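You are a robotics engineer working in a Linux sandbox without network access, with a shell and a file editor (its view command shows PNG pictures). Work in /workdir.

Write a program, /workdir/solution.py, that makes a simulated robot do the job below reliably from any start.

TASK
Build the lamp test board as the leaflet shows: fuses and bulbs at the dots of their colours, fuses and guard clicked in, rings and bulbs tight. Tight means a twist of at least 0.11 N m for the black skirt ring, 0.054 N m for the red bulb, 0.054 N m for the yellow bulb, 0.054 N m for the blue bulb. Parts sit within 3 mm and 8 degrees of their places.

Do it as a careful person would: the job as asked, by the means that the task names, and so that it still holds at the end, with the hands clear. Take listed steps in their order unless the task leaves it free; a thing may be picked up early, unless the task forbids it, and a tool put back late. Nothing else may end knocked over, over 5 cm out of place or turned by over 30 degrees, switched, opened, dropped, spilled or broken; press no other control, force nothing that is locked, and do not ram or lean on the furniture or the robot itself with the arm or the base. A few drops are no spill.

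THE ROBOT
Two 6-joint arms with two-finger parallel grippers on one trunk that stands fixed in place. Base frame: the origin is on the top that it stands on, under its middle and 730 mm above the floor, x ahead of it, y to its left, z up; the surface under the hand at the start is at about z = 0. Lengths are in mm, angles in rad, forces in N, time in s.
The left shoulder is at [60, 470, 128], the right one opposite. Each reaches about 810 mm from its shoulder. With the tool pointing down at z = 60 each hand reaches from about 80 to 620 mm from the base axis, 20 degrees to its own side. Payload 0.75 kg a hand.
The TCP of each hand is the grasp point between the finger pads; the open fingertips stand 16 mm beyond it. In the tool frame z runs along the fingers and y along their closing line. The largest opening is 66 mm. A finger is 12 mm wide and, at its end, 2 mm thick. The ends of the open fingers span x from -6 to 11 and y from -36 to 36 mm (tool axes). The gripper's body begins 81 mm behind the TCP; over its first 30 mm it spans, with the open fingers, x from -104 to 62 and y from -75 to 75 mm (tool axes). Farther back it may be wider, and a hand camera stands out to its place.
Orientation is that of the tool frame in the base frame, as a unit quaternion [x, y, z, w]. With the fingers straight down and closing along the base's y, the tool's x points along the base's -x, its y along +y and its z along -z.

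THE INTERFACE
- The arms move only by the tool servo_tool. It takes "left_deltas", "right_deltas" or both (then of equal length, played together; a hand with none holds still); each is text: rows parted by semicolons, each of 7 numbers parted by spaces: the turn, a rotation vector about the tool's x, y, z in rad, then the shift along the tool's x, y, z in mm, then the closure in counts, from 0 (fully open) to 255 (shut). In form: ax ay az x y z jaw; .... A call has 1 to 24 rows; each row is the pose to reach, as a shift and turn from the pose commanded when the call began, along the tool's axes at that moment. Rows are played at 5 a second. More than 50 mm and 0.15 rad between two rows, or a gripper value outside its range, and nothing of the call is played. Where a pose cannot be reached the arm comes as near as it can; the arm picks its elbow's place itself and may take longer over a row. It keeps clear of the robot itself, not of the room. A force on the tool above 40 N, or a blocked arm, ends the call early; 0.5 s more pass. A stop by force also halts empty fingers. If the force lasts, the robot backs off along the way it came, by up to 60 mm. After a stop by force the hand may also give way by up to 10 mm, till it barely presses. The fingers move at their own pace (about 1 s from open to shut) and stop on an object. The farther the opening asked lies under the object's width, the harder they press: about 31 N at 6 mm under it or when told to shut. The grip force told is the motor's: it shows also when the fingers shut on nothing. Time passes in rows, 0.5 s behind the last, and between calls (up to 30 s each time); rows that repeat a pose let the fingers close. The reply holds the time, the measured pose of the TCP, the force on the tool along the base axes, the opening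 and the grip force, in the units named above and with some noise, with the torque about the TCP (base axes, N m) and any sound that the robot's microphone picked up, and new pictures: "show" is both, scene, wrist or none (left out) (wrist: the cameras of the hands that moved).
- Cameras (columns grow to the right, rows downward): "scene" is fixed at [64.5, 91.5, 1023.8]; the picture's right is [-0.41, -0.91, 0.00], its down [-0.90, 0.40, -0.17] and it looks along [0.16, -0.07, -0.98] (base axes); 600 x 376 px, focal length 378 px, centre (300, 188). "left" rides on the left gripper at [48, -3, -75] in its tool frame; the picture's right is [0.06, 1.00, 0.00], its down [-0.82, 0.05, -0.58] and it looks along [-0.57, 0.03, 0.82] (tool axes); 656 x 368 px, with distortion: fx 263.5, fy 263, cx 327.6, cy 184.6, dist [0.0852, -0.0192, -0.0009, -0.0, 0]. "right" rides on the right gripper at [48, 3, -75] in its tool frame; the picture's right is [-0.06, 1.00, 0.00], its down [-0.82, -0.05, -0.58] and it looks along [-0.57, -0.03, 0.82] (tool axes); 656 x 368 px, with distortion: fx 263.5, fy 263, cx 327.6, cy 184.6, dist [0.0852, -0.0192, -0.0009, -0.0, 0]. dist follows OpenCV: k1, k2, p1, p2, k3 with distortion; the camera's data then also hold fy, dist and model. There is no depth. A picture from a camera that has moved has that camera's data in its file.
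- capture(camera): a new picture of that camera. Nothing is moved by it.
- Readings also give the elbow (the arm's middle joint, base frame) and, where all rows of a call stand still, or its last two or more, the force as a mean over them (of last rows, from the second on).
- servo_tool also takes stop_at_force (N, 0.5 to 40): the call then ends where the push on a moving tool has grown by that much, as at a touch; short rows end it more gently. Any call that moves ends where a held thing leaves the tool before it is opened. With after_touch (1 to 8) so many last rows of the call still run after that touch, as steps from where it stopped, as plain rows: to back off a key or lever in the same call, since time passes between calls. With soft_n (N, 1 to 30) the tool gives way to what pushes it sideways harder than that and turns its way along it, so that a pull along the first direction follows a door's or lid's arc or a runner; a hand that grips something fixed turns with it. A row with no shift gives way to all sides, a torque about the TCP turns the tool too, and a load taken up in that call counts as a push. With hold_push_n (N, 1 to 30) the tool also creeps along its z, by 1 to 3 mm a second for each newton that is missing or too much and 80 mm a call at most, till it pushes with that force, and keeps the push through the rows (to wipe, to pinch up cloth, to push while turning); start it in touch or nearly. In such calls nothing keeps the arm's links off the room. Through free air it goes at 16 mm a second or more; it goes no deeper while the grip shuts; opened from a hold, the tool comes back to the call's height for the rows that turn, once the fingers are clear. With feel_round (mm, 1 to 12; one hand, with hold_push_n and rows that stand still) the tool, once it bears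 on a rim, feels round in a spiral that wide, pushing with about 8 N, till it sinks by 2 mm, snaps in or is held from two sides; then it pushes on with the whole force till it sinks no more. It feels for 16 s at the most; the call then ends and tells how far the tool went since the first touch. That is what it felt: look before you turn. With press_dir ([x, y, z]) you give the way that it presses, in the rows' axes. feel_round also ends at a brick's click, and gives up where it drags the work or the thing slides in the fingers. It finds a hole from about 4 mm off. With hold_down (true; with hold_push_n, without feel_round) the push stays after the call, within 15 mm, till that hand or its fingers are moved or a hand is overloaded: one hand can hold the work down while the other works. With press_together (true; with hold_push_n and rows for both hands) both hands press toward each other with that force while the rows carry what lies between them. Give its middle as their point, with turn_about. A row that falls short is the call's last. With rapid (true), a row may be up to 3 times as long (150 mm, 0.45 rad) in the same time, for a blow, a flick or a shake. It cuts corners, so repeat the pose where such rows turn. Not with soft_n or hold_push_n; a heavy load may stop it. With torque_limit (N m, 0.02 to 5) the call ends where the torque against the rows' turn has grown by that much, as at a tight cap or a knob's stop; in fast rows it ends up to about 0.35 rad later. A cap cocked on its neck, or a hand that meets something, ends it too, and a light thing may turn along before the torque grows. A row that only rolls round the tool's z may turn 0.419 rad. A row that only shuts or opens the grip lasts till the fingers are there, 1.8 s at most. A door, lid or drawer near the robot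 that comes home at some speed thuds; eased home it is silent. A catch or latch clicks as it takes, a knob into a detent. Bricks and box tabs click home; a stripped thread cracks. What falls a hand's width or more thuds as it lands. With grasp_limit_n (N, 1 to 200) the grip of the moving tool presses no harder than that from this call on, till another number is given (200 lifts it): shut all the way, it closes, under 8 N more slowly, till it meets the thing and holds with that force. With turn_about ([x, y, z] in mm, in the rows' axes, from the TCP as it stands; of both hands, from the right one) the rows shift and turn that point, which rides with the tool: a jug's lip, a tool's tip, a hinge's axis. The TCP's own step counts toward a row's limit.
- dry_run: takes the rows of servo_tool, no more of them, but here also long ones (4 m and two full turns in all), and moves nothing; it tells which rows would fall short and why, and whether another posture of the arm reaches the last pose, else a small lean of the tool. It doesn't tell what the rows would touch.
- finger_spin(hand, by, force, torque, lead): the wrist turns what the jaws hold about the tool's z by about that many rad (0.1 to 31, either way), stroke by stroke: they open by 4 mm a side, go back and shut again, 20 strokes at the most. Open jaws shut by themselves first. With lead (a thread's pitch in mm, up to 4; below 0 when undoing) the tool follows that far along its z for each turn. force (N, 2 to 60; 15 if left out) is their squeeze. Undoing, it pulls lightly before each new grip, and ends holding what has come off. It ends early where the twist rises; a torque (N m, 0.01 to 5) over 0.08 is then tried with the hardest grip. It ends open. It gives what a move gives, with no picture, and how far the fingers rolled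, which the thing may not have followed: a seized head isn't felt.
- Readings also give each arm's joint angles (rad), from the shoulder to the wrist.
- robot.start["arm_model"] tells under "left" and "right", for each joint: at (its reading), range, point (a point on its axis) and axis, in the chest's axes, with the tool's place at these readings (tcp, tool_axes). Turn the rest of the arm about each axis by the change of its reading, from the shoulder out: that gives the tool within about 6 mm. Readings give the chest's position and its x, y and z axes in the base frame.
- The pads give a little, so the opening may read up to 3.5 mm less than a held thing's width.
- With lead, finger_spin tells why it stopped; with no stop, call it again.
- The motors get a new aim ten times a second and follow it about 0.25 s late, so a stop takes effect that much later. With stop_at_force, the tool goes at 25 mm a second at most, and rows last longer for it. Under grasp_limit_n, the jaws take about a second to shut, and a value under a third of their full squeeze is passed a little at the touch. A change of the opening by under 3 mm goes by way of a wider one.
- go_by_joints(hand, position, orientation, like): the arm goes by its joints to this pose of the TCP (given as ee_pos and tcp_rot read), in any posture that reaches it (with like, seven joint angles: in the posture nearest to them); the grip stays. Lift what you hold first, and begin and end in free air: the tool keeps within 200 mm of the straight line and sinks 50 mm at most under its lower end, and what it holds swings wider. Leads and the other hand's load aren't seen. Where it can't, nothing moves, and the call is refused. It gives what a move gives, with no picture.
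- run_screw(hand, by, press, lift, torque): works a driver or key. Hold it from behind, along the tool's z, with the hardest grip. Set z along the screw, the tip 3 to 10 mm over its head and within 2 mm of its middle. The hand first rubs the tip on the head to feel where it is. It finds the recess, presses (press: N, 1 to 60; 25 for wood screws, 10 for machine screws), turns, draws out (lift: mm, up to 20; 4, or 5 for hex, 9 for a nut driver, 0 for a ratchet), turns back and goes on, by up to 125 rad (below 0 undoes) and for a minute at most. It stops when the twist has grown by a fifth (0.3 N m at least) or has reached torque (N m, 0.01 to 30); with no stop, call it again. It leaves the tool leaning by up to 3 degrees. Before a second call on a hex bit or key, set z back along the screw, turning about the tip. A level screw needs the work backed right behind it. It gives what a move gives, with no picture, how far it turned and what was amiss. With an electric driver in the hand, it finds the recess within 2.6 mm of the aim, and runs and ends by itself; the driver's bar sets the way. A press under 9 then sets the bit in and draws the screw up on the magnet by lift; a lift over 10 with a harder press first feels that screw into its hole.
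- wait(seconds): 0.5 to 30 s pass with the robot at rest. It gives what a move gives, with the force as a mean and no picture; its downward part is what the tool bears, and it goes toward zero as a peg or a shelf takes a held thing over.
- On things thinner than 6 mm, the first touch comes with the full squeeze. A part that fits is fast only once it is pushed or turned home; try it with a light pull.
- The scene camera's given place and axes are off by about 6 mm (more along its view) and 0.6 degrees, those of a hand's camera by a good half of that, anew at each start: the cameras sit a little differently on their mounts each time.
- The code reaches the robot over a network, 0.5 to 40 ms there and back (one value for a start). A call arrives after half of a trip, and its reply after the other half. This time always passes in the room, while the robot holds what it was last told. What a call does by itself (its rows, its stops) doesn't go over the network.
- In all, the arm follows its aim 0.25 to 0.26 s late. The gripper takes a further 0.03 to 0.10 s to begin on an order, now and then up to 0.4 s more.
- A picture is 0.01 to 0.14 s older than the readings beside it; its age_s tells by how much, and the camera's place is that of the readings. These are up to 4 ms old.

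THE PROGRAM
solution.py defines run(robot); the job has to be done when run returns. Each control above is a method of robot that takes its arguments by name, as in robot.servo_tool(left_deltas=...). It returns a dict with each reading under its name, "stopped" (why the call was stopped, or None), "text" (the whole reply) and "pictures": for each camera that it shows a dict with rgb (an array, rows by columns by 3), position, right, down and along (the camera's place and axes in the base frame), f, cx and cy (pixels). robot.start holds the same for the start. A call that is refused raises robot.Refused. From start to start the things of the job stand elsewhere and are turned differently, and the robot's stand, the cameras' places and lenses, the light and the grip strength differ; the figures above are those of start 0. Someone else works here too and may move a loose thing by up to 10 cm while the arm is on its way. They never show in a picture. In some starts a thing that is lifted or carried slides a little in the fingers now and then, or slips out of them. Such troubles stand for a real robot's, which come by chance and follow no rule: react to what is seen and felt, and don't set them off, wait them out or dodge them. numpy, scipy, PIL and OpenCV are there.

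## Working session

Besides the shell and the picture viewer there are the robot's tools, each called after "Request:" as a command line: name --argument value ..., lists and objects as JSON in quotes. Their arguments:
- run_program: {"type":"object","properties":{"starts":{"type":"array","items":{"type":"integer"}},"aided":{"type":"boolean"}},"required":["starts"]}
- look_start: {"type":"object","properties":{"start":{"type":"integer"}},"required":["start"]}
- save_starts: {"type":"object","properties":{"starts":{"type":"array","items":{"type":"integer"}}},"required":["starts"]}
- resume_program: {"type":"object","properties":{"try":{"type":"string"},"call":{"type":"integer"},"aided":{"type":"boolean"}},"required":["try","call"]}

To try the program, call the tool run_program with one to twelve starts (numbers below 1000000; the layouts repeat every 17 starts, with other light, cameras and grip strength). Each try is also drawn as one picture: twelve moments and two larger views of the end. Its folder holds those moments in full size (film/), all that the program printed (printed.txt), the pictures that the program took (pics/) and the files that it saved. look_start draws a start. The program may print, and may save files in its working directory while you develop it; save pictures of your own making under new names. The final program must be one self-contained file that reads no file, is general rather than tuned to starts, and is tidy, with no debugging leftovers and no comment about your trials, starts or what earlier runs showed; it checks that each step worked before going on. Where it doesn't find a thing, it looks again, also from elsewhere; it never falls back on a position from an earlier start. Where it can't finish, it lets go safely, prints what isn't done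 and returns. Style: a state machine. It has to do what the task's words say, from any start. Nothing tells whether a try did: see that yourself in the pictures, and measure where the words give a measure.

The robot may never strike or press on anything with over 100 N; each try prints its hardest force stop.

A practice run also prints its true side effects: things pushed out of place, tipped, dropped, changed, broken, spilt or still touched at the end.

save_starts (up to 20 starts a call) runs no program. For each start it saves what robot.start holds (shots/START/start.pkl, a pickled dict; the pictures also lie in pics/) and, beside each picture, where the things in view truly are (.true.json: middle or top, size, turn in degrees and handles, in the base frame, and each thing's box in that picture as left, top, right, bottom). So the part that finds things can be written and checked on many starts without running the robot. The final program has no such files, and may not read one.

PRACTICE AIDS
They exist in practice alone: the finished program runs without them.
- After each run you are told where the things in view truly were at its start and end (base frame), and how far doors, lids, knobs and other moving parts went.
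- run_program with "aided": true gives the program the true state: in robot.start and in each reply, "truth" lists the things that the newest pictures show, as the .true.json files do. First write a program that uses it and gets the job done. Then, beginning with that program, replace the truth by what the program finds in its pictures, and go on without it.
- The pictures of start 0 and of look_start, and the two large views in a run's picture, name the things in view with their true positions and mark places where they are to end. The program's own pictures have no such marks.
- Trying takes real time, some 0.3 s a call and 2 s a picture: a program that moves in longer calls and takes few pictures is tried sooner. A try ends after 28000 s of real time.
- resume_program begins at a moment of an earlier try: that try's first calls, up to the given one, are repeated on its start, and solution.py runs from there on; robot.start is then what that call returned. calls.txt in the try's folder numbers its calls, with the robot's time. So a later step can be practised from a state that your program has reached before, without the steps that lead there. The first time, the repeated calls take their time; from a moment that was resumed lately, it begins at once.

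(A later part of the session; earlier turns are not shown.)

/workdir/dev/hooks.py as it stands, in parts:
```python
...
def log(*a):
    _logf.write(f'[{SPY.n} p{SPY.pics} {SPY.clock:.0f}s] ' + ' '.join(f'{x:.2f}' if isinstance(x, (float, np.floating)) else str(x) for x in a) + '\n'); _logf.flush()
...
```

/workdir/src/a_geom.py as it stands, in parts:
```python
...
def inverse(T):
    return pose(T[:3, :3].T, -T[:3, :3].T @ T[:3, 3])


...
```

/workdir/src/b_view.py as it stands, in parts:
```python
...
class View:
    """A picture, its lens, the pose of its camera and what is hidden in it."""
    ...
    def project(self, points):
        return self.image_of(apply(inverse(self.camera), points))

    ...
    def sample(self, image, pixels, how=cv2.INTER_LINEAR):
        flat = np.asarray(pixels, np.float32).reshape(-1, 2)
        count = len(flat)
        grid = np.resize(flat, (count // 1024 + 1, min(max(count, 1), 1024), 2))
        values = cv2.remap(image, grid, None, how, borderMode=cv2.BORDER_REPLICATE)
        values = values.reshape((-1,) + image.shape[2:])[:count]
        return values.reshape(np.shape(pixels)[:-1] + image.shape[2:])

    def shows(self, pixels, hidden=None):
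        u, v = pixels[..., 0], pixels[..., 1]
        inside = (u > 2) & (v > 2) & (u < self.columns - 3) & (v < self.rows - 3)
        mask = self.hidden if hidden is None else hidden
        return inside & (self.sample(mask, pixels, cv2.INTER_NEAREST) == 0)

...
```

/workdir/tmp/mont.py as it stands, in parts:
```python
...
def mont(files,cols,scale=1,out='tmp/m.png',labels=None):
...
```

```bash
cd /workdir && cat src/d_fingers.py dev/hooks.py dev/t1.py && cat tmp/ba2.py tmp/mont.py
```

```text
from c_arm import *

# ---------------------------------------------------------------- the fingers in their own camera

# Corners of a finger in the tool's axes; y counts from its inner face.
TIP_NEAR, TIP_FAR, TIP_OUTER = (8.4, 0, 15.3), (-1.15, 0, 15.3), (8.63, 1.97, 15.3)
ROOT_FAR, MIDDLE_OUTER = (-19.2, 5.07, -35), (13.85, 13.08, -10)
FINGER_BODIES = (
    np.array([TIP_NEAR, TIP_FAR, TIP_OUTER, (-1.2, 2, 15.3), (-32, 8.6, -70), (-32, 26, -70), (18.5, 23, -32),
              (19, 5, -38), (20, 26, -66), (20, 7, -66)]),
    np.array([(x, y, z) for y in (5.2, 24.5) for x, z in ((19, -38), (26.5, -45), (30, -50), (32, -55), (32, -60),
                                                          (28, -66), (0, -80))]),
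)


def on_fingers(points, width):
    return [(np.asarray(points, float) + Y * width / 2) * [1, side, 1] for side in (-1, 1)]


def finger_edges(width):
    darker = -unit([1, 0.6, 0.2])
    edges = []
    for side, (near, far, outer, root, middle) in zip(
            (-1, 1), on_fingers([TIP_NEAR, TIP_FAR, TIP_OUTER, ROOT_FAR, MIDDLE_OUTER], width)):
        edges += [line(near, far, side * Y, darker, 1.0)[1:-1], line(far, root, side * Y, darker)[1:],
                  line(outer, middle, -X, darker, 1.5)[1:]]
    return joined(edges)


def hide_fingers(view, mount, width, grow=2):
    for body in FINGER_BODIES:
        for corners in on_fingers(body, width):
            view.cover(view.hidden, apply(inverse(mount), corners), grow)


def fit_fingers(view, mount, width):
    """Fits the outline of the fingers; the values are the camera's step from this mount."""
    edges = finger_edges(width)
    spread = [5, 5, 7, 0.007, 0.007, 0.007]

    def place(values):
        return inverse(mount @ step_pose(values))

    starts = [np.r_[x, y, z, 0, 0, 0] for x in (-3, 3) for y in (-3, 3) for z in (-5, 5)]
    fits = [Fit(view, lambda eye: edges, place, spread, (20, 12, 6, 2.5), start=start) for start in starts]
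    return max(fits, key=lambda fit: fit.support)
import pickle, time, traceback
EVENTS = []
_logf = open('log.txt', 'w')
np.set_printoptions(precision=2, suppress=True, linewidth=200)
class Spy:
    def __init__(s, robot):
        s._r = robot; s.start = robot.start; s.Refused = robot.Refused; s.n = 0; s.pics = 0; s.clock = 0; s.truth = robot.start.get('truth')
        global SPY; SPY = s
    def __getattr__(s, name):
        def call(**kw):
            s.n += 1
            try: r = getattr(s._r, name)(**kw)
            except s.Refused as e:
                log('REFUSED', name, str(e)[:300]); raise
            s.pics += len(r.get('pictures', {})); s.clock = r.get('clock', s.clock); s.last = r
            if r.get('truth'): s.truth = r['truth']
            extra = [l for l in r['text'].split('\n') if not l.startswith(('clock', 'left_', 'right_', 'chest', 'left joints', 'right joints', 'taken'))]
            if extra and name != 'dry_run': log('  >', name, ' | '.join(extra)[:500])
            return r
        return call
def log(*a):
    _logf.write(f'[{SPY.n} p{SPY.pics} {SPY.clock:.0f}s] ' + ' '.join(f'{x:.2f}' if isinstance(x, (float, np.floating)) else str(x) for x in a) + '\n'); _logf.flush()
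def event(kind, **d): EVENTS.append(dict(kind=kind, n=SPY.n, pic=SPY.pics, **d))
def guarded(f, robot):
    t0 = time.time(); c0 = time.process_time(); spy = Spy(robot)
    try: f(spy)
    except Exception: log(traceback.format_exc()); print(traceback.format_exc()[-500:])
    log('real', time.time() - t0, 'cpu', time.process_time() - c0)
    pickle.dump(EVENTS, open('events.pkl', 'wb'))
def main(robot):
    arms=[Arm(robot,n) for n in ('left','right')]; rng=np.random.default_rng(int(abs(robot.start['left_ee_pos'][0])*10))
    event('start',start={k:v for k,v in robot.start.items() if k!='pictures'})
    for a in arms:
        a.fix_aim(); log('fixed',a.aim_known,a.aim-a.q)
        def play(aims,a=a,f=a.play,**kw):
            q0=a.q; f(aims,**kw); event('play',arm=a.name,q0=q0,q=a.q,aim=a.aim,aims=aims)
        a.play=play
    park=lambda s:pointing_down([300,470*s,260],0)
    for a,s in zip(arms,(1,-1)): a.move(park(s))
    robot.capture(camera='scene'); event('scene',truth=robot.truth)
    for a,s in zip(arms,(1,-1)):
        for p,yaw,pitch in (([380,380,230],0,-20),([380,150,230],0,-20),([230,130,230],0,-20),([100,200,230],-70,-15),([200,330,230],-20,-20)):
            T=pointing_down(np.array(p)*[1,s,1],np.radians(yaw*s),np.radians(pitch))
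            log(a.solve(T,0.05)); a.move(T,rest=1); robot.capture(camera=a.name); event('view',arm=a.name,q=a.q,truth=robot.truth,mount=a.told_mount)
        for k in range(7):
            ang=-s*rng.uniform(0.5,1.2); r=[170,250,330,400,470,530,580][k]
            p=a.chain.shoulder*[1,1,0]+level(ang)*r; p[0]=min(p[0],330); p[1]=s*(470-np.sqrt(r*r-(p[0]-60)**2))
            T=pointing_down(p+Z*150,ang+rng.uniform(-1.5,1.5))
            if a.solve(T,0.02) is None: log('skip',r); continue
            a.move(T); out=[T[:3,3]-a.tool[:3,3]]
            T=shift(0,0,-30)@T; a.move(T); out.append(T[:3,3]-a.tool[:3,3]); n=robot.n; a.settle(T,0.3,2); out.append(T[:3,3]-a.tool[:3,3]); n=robot.n-n
            for i in range(2): T=shift(0,0,-6)@T; a.move(T); out.append(T[:3,3]-a.tool[:3,3])
            log(a.name,r,n,*[o.round(1) for o in out],np.degrees(turn_vector(T[:3,:3]@a.tool[:3,:3].T)))
            a.move(shift(0,0,50)@T)
        a.move(park(s))
def run(robot): guarded(main,robot)
import sys,pickle; sys.path[:0]=['tmp','src']
from b_view import *
from ba import blobs,camT,Kc,Dc
from mont import mont
np.set_printoptions(precision=2,suppress=True,linewidth=200)
names=['hy','dx','dy','dr','fx','fy','fr','fz','bx','by']
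par=np.array([65,95,-8,5,50,-42,4,22,75,10.])
COL={'r':unit([0.1,-1,-0.3]),'y':unit([0.3,0.8,-0.6]),'b':unit([-0.8,0,0.8])}
COL2={'r':unit([1,0,0]),'y':unit([1,0.8,0]),'b':unit([0,0.4,1])}
def model(p):
    hy,dx,dy,dr,fx,fy,fr,fz,bx,by=p
    E=[rectangle([0,0,18],149.05,hy,unit([0.5,1,0]),5)]
    for i,c in enumerate('ryb'):
        E+=[circle([(i-1)*dx,dy,18.1],dr,COL[c],20),circle([(i-1)*fx,fy,fz+.1],fr,COL2[c],20)]
    E+=[Edges(e.points*[bx/75,by/10,1]+[0,fy,fz],e.along,e.inward,-BRIGHT) for e in [rectangle([0,0,0],75,10,ANY,4)]]
    return joined(E)
def vis(E,eye):
    far=((eye-E.points)*E.inward).sum(1)>-8
    far[172:172+120]=True; far[:172]|=True
    return far
def draw(v,E,local,sc=1.5):
    im=cv2.resize(v.rgb[:,:,::-1],None,fx=sc,fy=sc,interpolation=cv2.INTER_CUBIC)
    for u in (v.image_of(apply(local,E.points))+0.5)*sc-0.5: cv2.circle(im,tuple(np.round(u).astype(int)),1,(0,255,0),-1)
    return im
if __name__=='__main__':
  D=[];ims=[]
  M=model(par); print(len(M))
  for run in ['0','11','17','28']:
    st,L=pickle.load(open(f'runs/004_start{run}/log.pkl','rb'))
    t=st['truth'][0]; B=pose(turn(Z*np.radians(t['yaw'])),[*t['centre'][:2],0])
    for n,(k,h,p,R,jaw,r,t) in enumerate(L):
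        if h not in r['pictures'] or jaw: continue
        pic=r['pictures'][h]; v=View(pic); T=inverse(B)@v.told
        v.hidden=cv2.dilate(cv2.morphologyEx((v.rgb.max(2)<75).astype(np.uint8),cv2.MORPH_OPEN,np.ones((3,3))),np.ones((7,7)))
        nn,lab=cv2.connectedComponents(v.hidden); v.hidden=np.isin(lab,[x for x in set(lab[-1,:]) if x]).astype(np.uint8)
        dots=np.array([[(i-1)*95,-8,18] for i in range(3)]+[[(i-1)*50,-42,22] for i in range(3)],float)
        bl=blobs(pic['rgb']); best=None
        for name,c,a in bl:
            for j in ('ryb'.index(name),'ryb'.index(name)+3):
                a_=unit(apply(inverse(T),dots[j])); b_=v.local_rays(c)
                if a_@b_<np.cos(0.2): continue
                L0=pose(turn_onto(a_,b_))@inverse(T)
                f=Fit(v,lambda eye:M[vis(M,eye)],lambda x:L0@step_pose(x),[20,20,20,.1,.1,.1],(16,12,8,4,2.5))
                if best is None or f.support>best.support: best=f
                if best.support>0.85: break
            if best and best.support>0.85: break
        if best and best.support>0.6:
            D.append([run,n,h,k,v,best.local,B,r]); 
            if len(D)%70==1: ims.append(draw(v,best.match.edges,best.local))
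  print(len(D))
  for it in range(4):
    H=np.zeros((len(par),)*2);g=np.zeros(len(par));rs=[]
    M=model(par); Ms=[model(par+1e-3*e) for e in np.eye(len(par))]
    for d in D:
        v,L0=d[4],d[5]
        f=Fit(v,lambda eye:M[vis(M,eye)],lambda x:L0@step_pose(x),[20,20,20,.1,.1,.1],(4,3)); d[5]=L0=f.local
        m=f.match; idx=[np.argmin(np.abs(M.points-p).sum(1)) for p in m.edges.points]
        a0=m.across(L0); miss,w=m.nearest(a0,2 if it<2 else 0.8)
        Jp=np.stack([(m.across(L0@step_pose(e*1e-4))-a0)/1e-4 for e in np.eye(6)],1)
        Jg=np.stack([(((v.image_of(apply(L0,Mi.points[idx]))-m.pixels)*m.normal).sum(1)-a0)/1e-3 for Mi in Ms],1)
        A=(Jp.T*w)@Jp; C=(Jg.T*w)@Jp; Ai=np.linalg.inv(A)
        H+=(Jg.T*w)@Jg-C@Ai@C.T; g+=Jg.T@(w*miss)-C@Ai@Jp.T@(w*miss); rs.append(np.median(abs(miss)))
        if it==3: d.append(f.information); d.append(f.support)
    par=par+np.linalg.solve(H,g); print(dict(zip(names,par.round(2).tolist())),np.mean(rs))
  pickle.dump([[d[0],d[1],d[2],d[3],d[4].told,d[5],d[6],{k:x for k,x in d[7].items() if k!='pictures'},d[8],d[9]] for d in D],open('tmp/poses.pkl','wb'))
  mont(ims[:4],2,1,'tmp/a.png')
import cv2,numpy as np,sys
def mont(files,cols,scale=1,out='tmp/m.png',labels=None):
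    ims=[cv2.imread(f) if isinstance(f,str) else f for f in files]
    ims=[cv2.resize(i,None,fx=scale,fy=scale,interpolation=cv2.INTER_CUBIC if scale>=1 else cv2.INTER_AREA) for i in ims]
    h=max(i.shape[0] for i in ims);w=max(i.shape[1] for i in ims)
    rows=(len(ims)+cols-1)//cols
    M=np.zeros((rows*h,cols*w,3),np.uint8)
    for k,i in enumerate(ims):
        i=i.copy()
        if labels: cv2.putText(i,str(labels[k]),(4,16),0,0.55,(0,255,0),2)
        M[k//cols*h:k//cols*h+i.shape[0],k%cols*w:k%cols*w+i.shape[1]]=i
    cv2.imwrite(out,M)
if __name__=='__main__':
    cols=int(sys.argv[1]);scale=float(sys.argv[2]);out=sys.argv[3]
    mont(sys.argv[4:],cols,scale,out,labels=[f.split('/')[-1][:-4] if 'shots' not in f else f.split('/')[1] for f in sys.argv[4:]])
```

```bash
cd /workdir && ls runs/003_start0/pics | grep png | tr '\n' ' '; python3 - <<'E'
import pickle,json
d=json.load(open('shots/0/pics/000_scene.true.json')) if False else None
import glob
print(glob.glob('shots/0/*'),glob.glob('shots/0/pics/*'))
f=[x for x in glob.glob('shots/0/**/*scene*.true.json',recursive=True)][0]
d=json.load(open(f))
for t in (d if isinstance(d,list) else d.get('things',d)): print(t)
E
```

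```text
000_left.png 000_right.png 000_scene.png 003_right.png 006_right.png 008_right.png 010_right.png 012_right.png 014_right.png 017_right.png 019_right.png 021_right.png 023_right.png 026_right.png 028_right.png 030_right.png 033_right.png 035_right.png 037_right.png 041_left.png 043_left.png 046_left.png 047_scene.png ['shots/0/start.pkl', 'shots/0/pics'] ['shots/0/pics/000_scene.png', 'shots/0/pics/000_left.json', 'shots/0/pics/000_left.png', 'shots/0/pics/000_scene.json', 'shots/0/pics/000_scene.true.json', 'shots/0/pics/000_right.true.json', 'shots/0/pics/000_right.png', 'shots/0/pics/000_left.true.json', 'shots/0/pics/000_right.json']
{'name': 'wooden lamp base', 'centre': [242.0, -43.0, 17.0], 'size': [300.0, 130.0, 34.0], 'yaw': -84.0, 'tilt': 0, 'foot_top_z': [0.0, 34.0], 'box': [258, 123, 375, 217]}
{'name': 'cream holder foot', 'centre': [93.0, 14.0, 12.0], 'size': [58.0, 40.0, 24.0], 'yaw': 65.0, 'tilt': 0, 'foot_top_z': [0.0, 24.0], 'box': [309, 220, 331, 235]}
{'name': 'brass lamp shell', 'centre': [175.0, -272.0, 13.0], 'size': [29.0, 35.0, 25.0], 'yaw': 11.0, 'tilt': 0, 'foot_top_z': [0.0, 25.0], 'box': [396, 152, 408, 164]}
{'name': 'cream holder foot', 'centre': [194.0, 200.0, 12.0], 'size': [58.0, 40.0, 24.0], 'yaw': 99.0, 'tilt': 0, 'foot_top_z': [0.0, 24.0], 'box': [229, 210, 255, 234]}
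{'name': 'brass lamp shell', 'centre': [252.0, -369.0, 13.0], 'size': [29.0, 35.0, 25.0], 'yaw': -98.0, 'tilt': 0, 'foot_top_z': [0.0, 25.0], 'box': [414, 113, 427, 126]}
{'name': 'cream holder foot', 'centre': [369.0, 265.0, 12.0], 'size': [58.0, 40.0, 24.0], 'yaw': 67.0, 'tilt': 0, 'foot_top_z': [0.0, 24.0]}
{'name': 'brass lamp shell', 'centre': [511.0, -286.0, 13.0], 'size': [29.0, 35.0, 25.0], 'yaw': 2.0, 'tilt': 0, 'foot_top_z': [0.0, 25.0], 'box': [348, 46, 360, 59]}
{'name': 'black skirt ring', 'centre': [65.0, -196.0, 14.0], 'size': [44.0, 44.0, 27.0], 'yaw': 43.0, 'tilt': 0, 'foot_top_z': [0.0, 27.0], 'box': [386, 197, 404, 214]}
{'name': 'red bulb', 'centre': [408.0, 33.0, 41.0], 'size': [45.0, 45.0, 73.0], 'yaw': -106.0, 'tilt': 0, 'foot_top_z': [4.0, 77.0], 'box': [257, 114, 274, 130]}
{'name': 'red fuse', 'centre': [367.0, -223.0, 9.0], 'size': [38.0, 10.0, 10.0], 'yaw': -162.0, 'tilt': 0, 'foot_top_z': [4.0, 14.0], 'box': [350, 99, 362, 111]}
{'name': 'black skirt ring', 'centre': [269.0, -254.0, 14.0], 'size': [44.0, 44.0, 27.0], 'yaw': -113.0, 'tilt': 0, 'foot_top_z': [0.0, 27.0], 'box': [372, 122, 390, 140]}
{'name': 'yellow bulb', 'centre': [391.0, -24.0, 41.0], 'size': [45.0, 45.0, 73.0], 'yaw': -106.0, 'tilt': 0, 'foot_top_z': [4.0, 77.0], 'box': [280, 111, 296, 128]}
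{'name': 'yellow fuse', 'centre': [370.0, -116.0, 14.0], 'size': [38.0, 10.0, 10.0], 'yaw': -88.0, 'tilt': 0, 'foot_top_z': [9.0, 19.0], 'box': [314, 114, 328, 123]}
{'name': 'black skirt ring', 'centre': [341.0, -320.0, 14.0], 'size': [44.0, 44.0, 27.0], 'yaw': 104.0, 'tilt': 0, 'foot_top_z': [0.0, 27.0], 'box': [382, 91, 398, 108]}
{'name': 'blue bulb', 'centre': [424.0, 91.0, 41.0], 'size': [45.0, 45.0, 73.0], 'yaw': -106.0, 'tilt': 0, 'foot_top_z': [4.0, 77.0]}
{'name': 'blue fuse', 'centre': [371.0, -166.0, 14.0], 'size': [38.0, 10.0, 10.0], 'yaw': -88.0, 'tilt': 0, 'foot_top_z': [9.0, 19.0], 'box': [330, 106, 344, 115]}
```

View /workdir/start0/pics/000_scene.png

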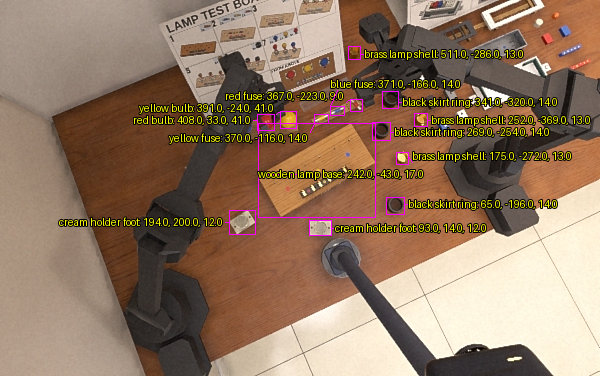

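```bash
cd /workdir && rm -f tmp/a.png && python3 - <<'E'
import sys,glob,cv2; sys.path[:0]=['tmp']
from mont import mont
fs=sorted(glob.glob('runs/003_start0/pics/0*[0-9]_[lr]*.png'))[2:]
mont([cv2.imread(f)[::-1,::-1].copy() for f in fs],4,0.7,'tmp/a.png',[f.split('/')[-1][:3] for f in fs])
E
```

```text
(no output)
```

View /workdir/tmp/a.png

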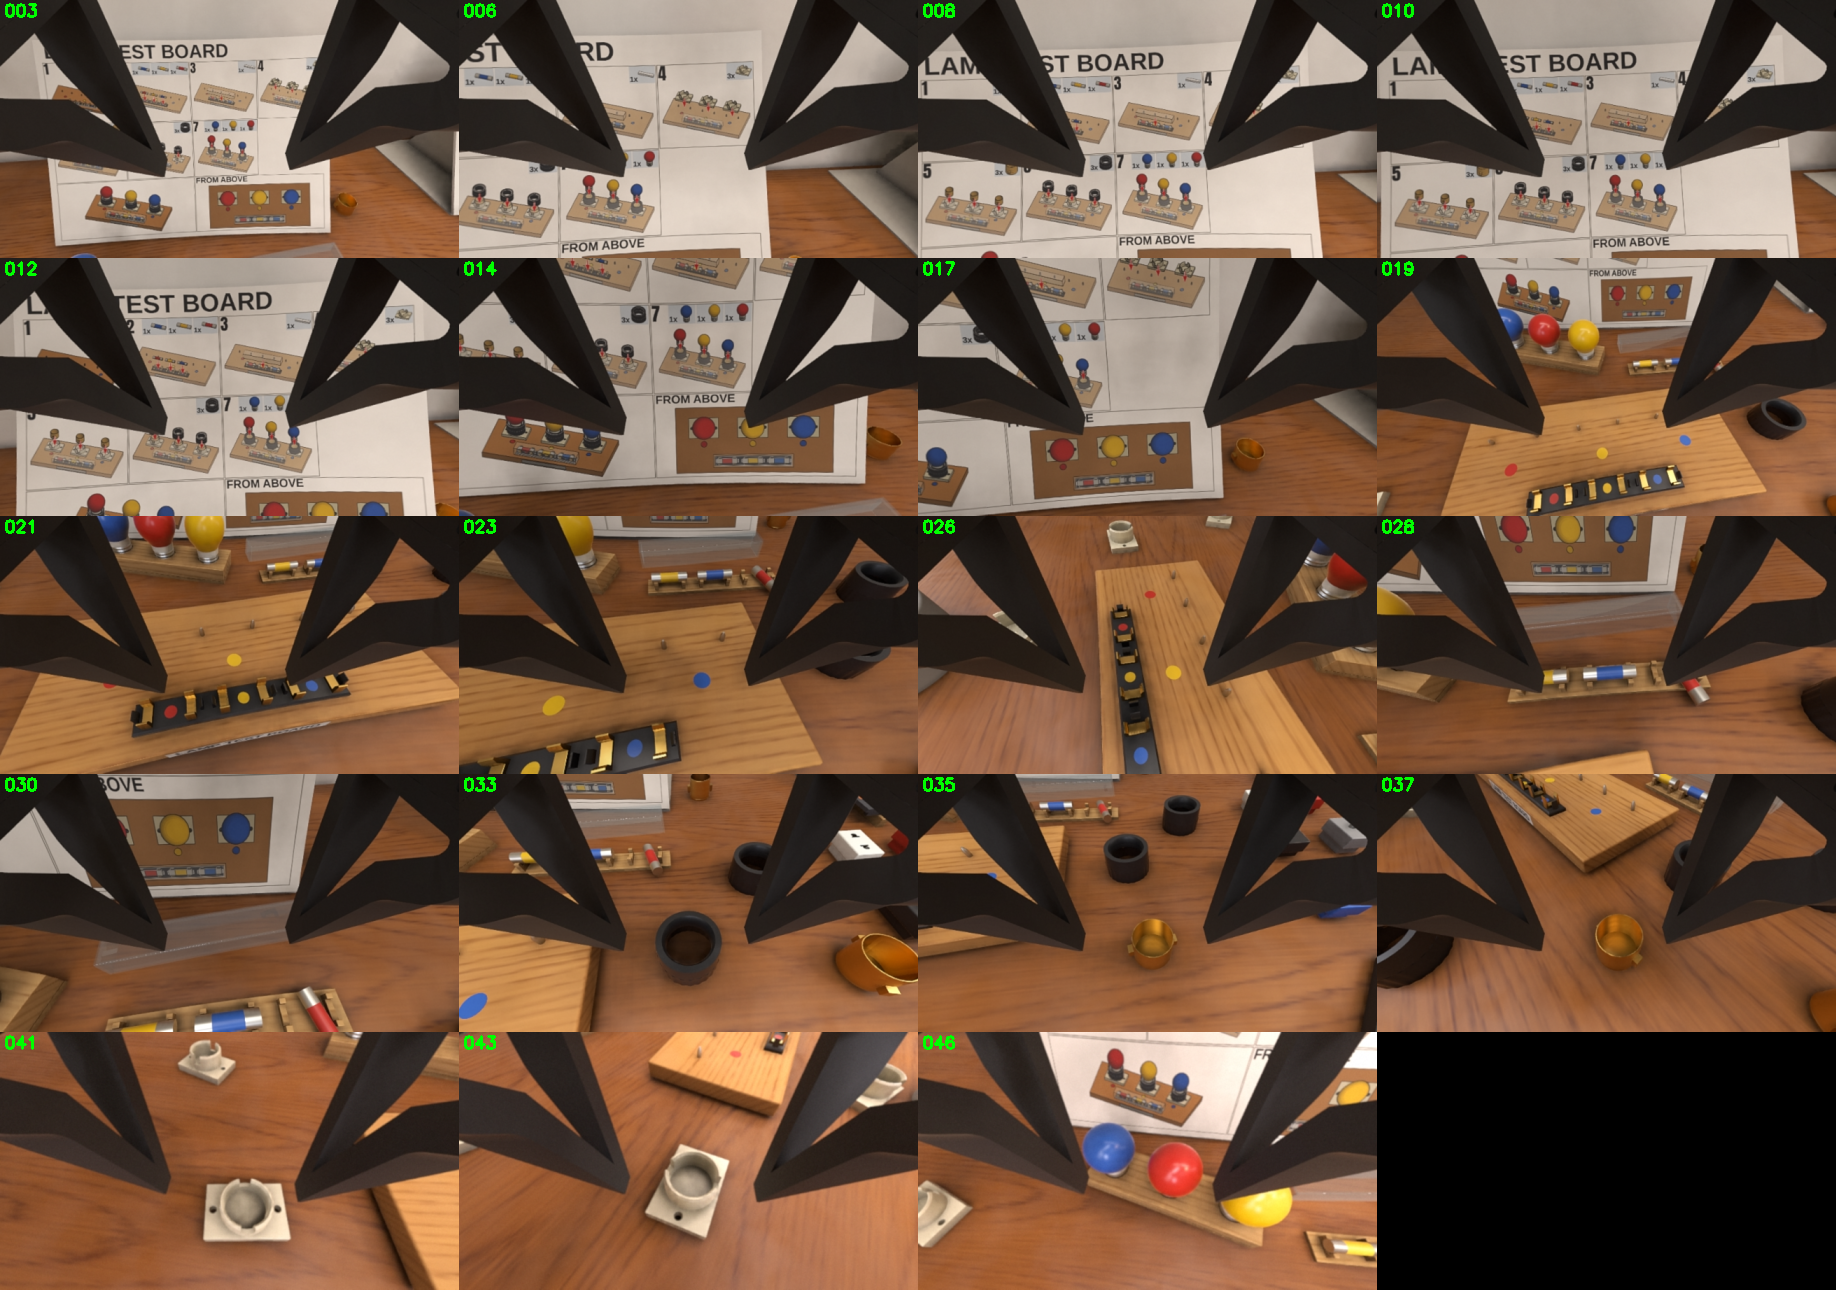

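```bash
cd /workdir && rm -f tmp/a.png && cat tmp/ba.py && cat > tmp/pins.py <<'E'
import sys,pickle; sys.path[:0]=['tmp','src']
from d_fingers import *
from mont import mont
P=pickle.load(open('tmp/poses.pkl','rb'))
V=[]
for run in ['0','11','17','28']:
    st,L=pickle.load(open(f'runs/004_start{run}/log.pkl','rb'))
    for d in P:
        if d[0]!=run or d[9]<0.85: continue
        v=View(L[d[1]][5]['pictures'][d[2]]); v.camera=inverse(d[5]); v.tone=None
        v.hidden=cv2.dilate(cv2.morphologyEx((v.rgb.max(2)<75).astype(np.uint8),cv2.MORPH_OPEN,np.ones((3,3))),np.ones((7,7)))
        nn,lab=cv2.connectedComponents(v.hidden); v.hidden=np.isin(lab,[x for x in set(lab[-1,:]) if x]).astype(np.uint8)
        V.append(v)
    del L
pickle.dump(V,open('tmp/baseviews.pkl','wb'))
print(len(V),np.sort([v.camera[2,3] for v in V]).round()[::20])
def rect(z,x0,x1,y0,y1,s):
    gx,gy=np.meshgrid(np.arange(x0,x1,1/s),np.arange(y1,y0,-1/s)); G=np.stack([gx,gy,gx*0+z],-1)
    acc=0;W=0
    for v in V:
        px=v.project(G); w=v.shows(px)/np.linalg.norm(G-v.camera[:3,3],axis=-1)**4
        acc=acc+v.sample(v.rgb,px)*w[...,None];W=W+w
    return (acc/W[...,None]).astype(np.uint8)[:,:,::-1]
mont([rect(18,-150,150,-66,66,5),rect(26,-150,150,-66,66,5)],1,1,'tmp/a.png')
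E
python3 tmp/pins.py
```

```text
import sys,pickle; sys.path[:0]=['tmp','src']
from a_geom import *
from scipy.optimize import least_squares
np.set_printoptions(precision=2,suppress=True,linewidth=200)
Kc=np.array([[263.5,0,327.6],[0,263,184.6],[0,0,1]]); Dc=np.array([0.0852,-0.0192,-0.0009,0,0])
def camT(p): return pose(Rotation.from_matrix(np.c_[p['right'],p['down'],p['along']]).as_matrix(),p['position'])
def blobs(rgb):
    f=cv2.GaussianBlur(rgb.astype(np.float32),(0,0),0.7); r,g,b=f[...,0],f[...,1],f[...,2]
    out=[]
    for name,m in (('r',(r>2.4*g)&(r>90)&(b>0.6*g)),('y',(g>0.72*r)&(b<0.36*g)&(r>110)),('b',(b>1.4*r)&(b>70))):
        n,lab,stt,cen=cv2.connectedComponentsWithStats(m.astype(np.uint8))
        for i in range(1,n):
            if 40<stt[i,4]<1200:
                ys,xs=np.nonzero(lab==i); C=np.cov(xs,ys); ev=np.linalg.eigvalsh(C)
                fill=len(xs)/(4*np.pi*np.sqrt(ev.prod()))
                if fill>0.99 and ev[1]<3.5*ev[0] and xs.min()>1 and ys.min()>1 and xs.max()<654: out.append((name,cen[i],len(xs)))
    return out
if __name__=='__main__':
  st,L=pickle.load(open(f'runs/004_start0/log.pkl','rb'))
  t=st['truth'][0]; B=pose(turn(Z*np.radians(t['yaw'])),[*t['centre'][:2],0])
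  for k,h,p,R,jaw,r,t in L[:20:2]:
    if k!='view': continue
    pic=r['pictures'][h]; T=inverse(B)@camT(pic); s=''
    for name,c,a in blobs(pic['rgb']):
        d=T[:3,:3]@np.r_[cv2.undistortPoints(c.reshape(1,1,2),Kc,Dc).ravel(),1]; P=T[:3,3]+d*(19-T[2,3])/d[2]
        s+=f' {name}{P[:2].round(0)}'
    print(s)
345 [120. 149. 152. 154. 155. 158. 160. 164. 169. 177. 182. 187. 191. 195.
 198. 202. 207. 217.]
```

View /workdir/tmp/a.png

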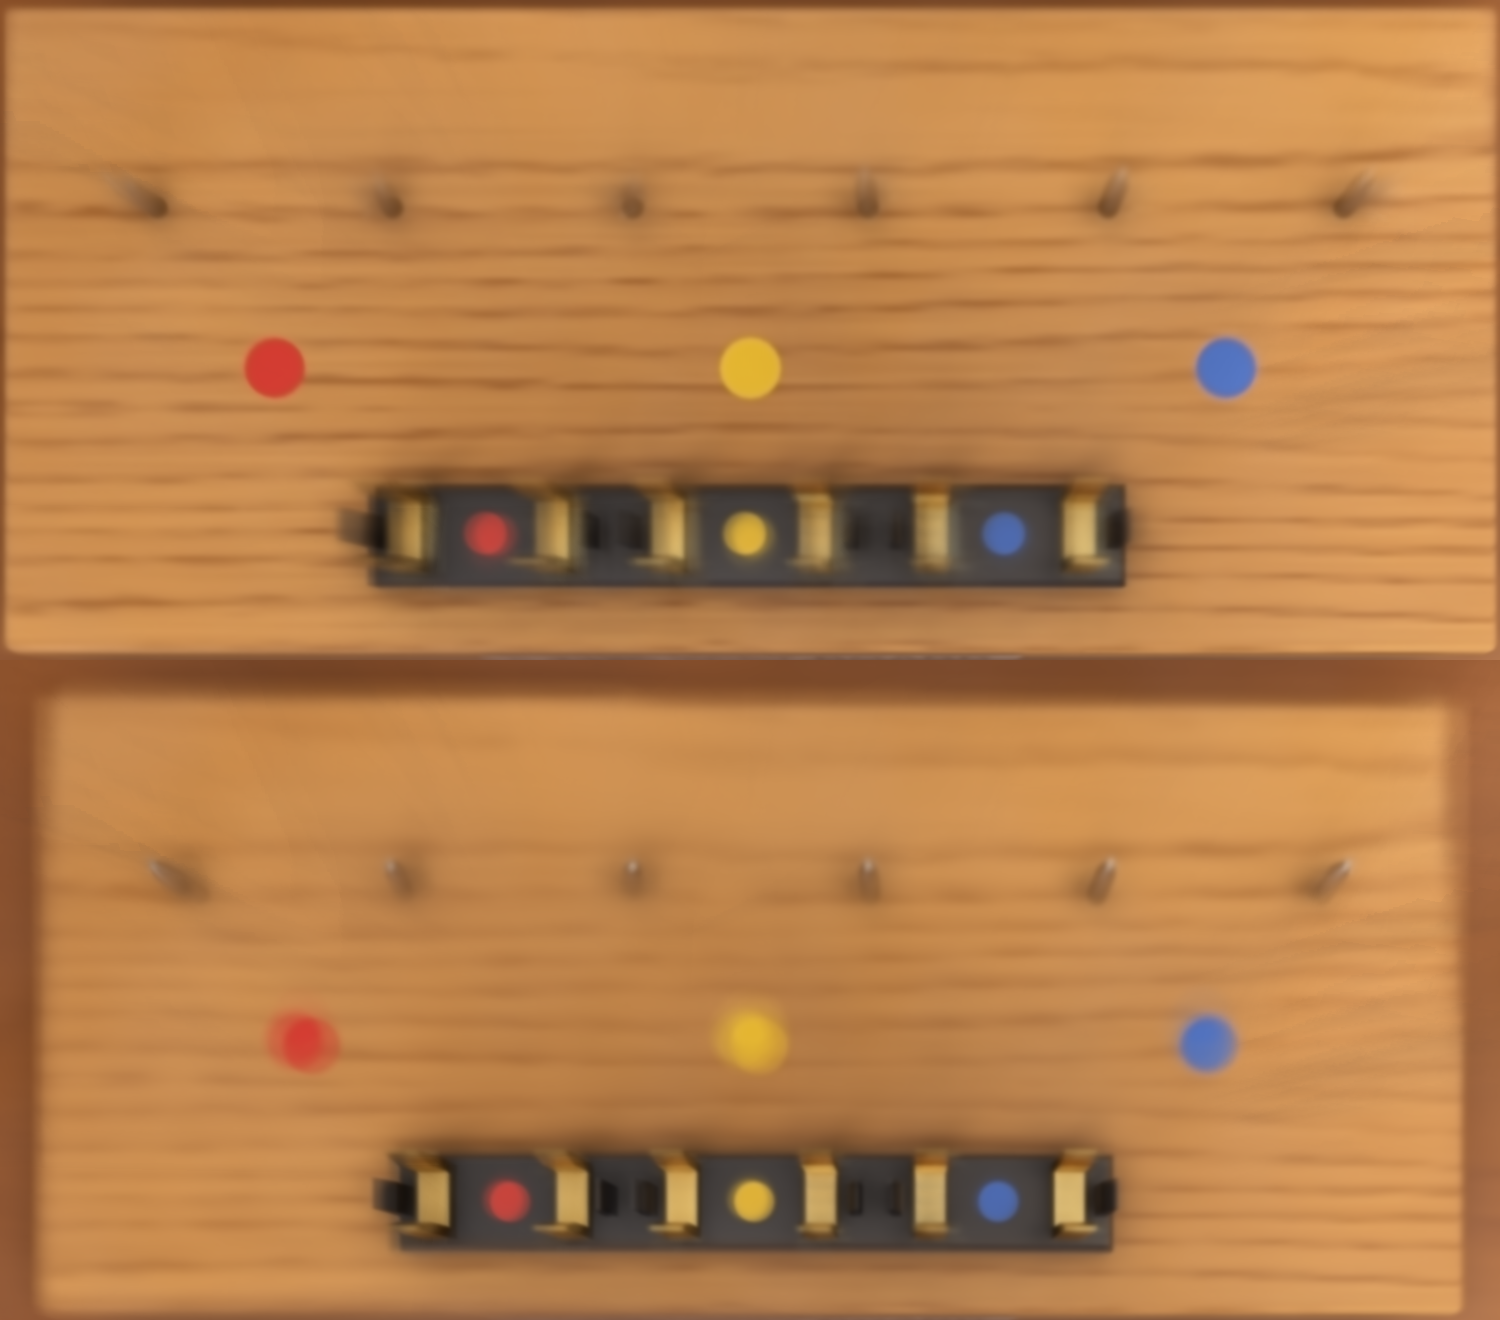

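```bash
cd /workdir && rm -f tmp/a.png && cat > tmp/load.py <<'E'
import sys,pickle,glob,json; sys.path[:0]=['tmp','src']
import cv2,numpy as np
from mont import mont
np.set_printoptions(precision=2,suppress=True,linewidth=200)
def pics(run): return sorted([f for f in glob.glob(run+'/pics/*.png') if not f.split('/')[-1].startswith('000_')],key=lambda f:int(f.split('/')[-1].split('_')[0]))
def picture(f):
    d=json.load(open(f[:-4]+'.json')); d['rgb']=cv2.imread(f)[:,:,::-1].copy(); return d
def events(run): return pickle.load(open(run+'/events.pkl','rb'))
E
cat > tmp/col.py <<'E'
from load import *
ims=[];lab=[]
for run in sorted(glob.glob('runs/005_*')):
    P=pics(run)
    try: E=events(run)
    except Exception as e: print(run,e); continue
    for arm in('left','right'):
        W=[];Wh=[];F=[]
        for e in E:
            if e['kind']=='view' and e['arm']==arm:
                p=picture(P[e['pic']-1]); f=p['rgb'].astype(float); r,g,b=f.transpose(2,0,1)
                m=(r>1.2*g)&(g>1.05*b)&(r>70); W.append(np.median(f[m],0))
                m=(r<1.3*g)&(g<1.3*b)&(b>110); Wh.append(f[m])
                F.append(np.median(f[330:,200:260].reshape(-1,3),0))
                if len(W)==2: ims.append(p['rgb'][::-1,::-1,::-1].copy()); lab.append(run[-2:]+arm)
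        if W: print(run[-2:],arm,np.array(W)[:,0],np.median(W,0),np.median(np.concatenate(Wh),0))
print({k:v for k,v in p.items() if k!='rgb'})
mont(ims,4,0.7,'tmp/a.png',lab)
E
python3 tmp/col.py
```

```text
t1 left [130. 142. 152. 158. 131.] [142.  91.  57.] [208. 196. 183.]
t1 right [131. 133. 155. 156. 186.] [155.  97.  59.] [203. 188. 174.]
10 left [133. 142. 156. 127. 138.] [138.  85.  54.] [189. 173. 168.]
10 right [133. 163. 164. 147. 169.] [163. 102.  65.] [226. 204. 190.]
12 left [154. 170. 187. 141. 152.] [154.  93.  56.] [242. 225. 204.]
12 right [171. 168. 209. 160. 196.] [171. 110.  73.] [245. 231. 221.]
13 left [124. 131. 145. 156. 129.] [131.  81.  51.] [193. 176. 166.]
13 right [142. 132. 147. 151. 152.] [147.  93.  60.] [199. 183. 171.]
16 left [141. 150. 165. 133. 142.] [142.  87.  56.] [221. 207. 192.]
16 right [158. 163. 179. 171. 187.] [171. 105.  71.] [231. 209. 197.]
t2 left [136. 143. 150. 131. 158.] [143.  84.  53.] [192. 163. 143.]
t6 left [152. 152. 174. 140. 157.] [152.  97.  63.] [228. 216. 210.]
t6 right [148. 139. 159. 145. 156.] [148.  95.  65.] [206. 193. 186.]
t7 left [130. 147. 151. 142. 137.] [142.  95.  61.] [207. 201. 202.]
t7 right [162. 176. 183. 152. 192.] [176. 111.  73.] [251. 231. 218.]
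t8 left [126. 131. 149. 124. 141.] [131.  81.  53.] [180. 162. 146.]
{'position': [180.2, 334.1, 317.2], 'right': [0.289, 0.9572, 0.0158], 'down': [0.9215, -0.2827, 0.2664], 'along': [0.2594, -0.0625, -0.9637], 'f': 263.5, 'cx': 327.6, 'cy': 184.6, 'fy': 263.0, 'dist': [0.0852, -0.0192, -0.0009, -0.0, 0], 'model': 'radial', 'age_s': 0.083}
```

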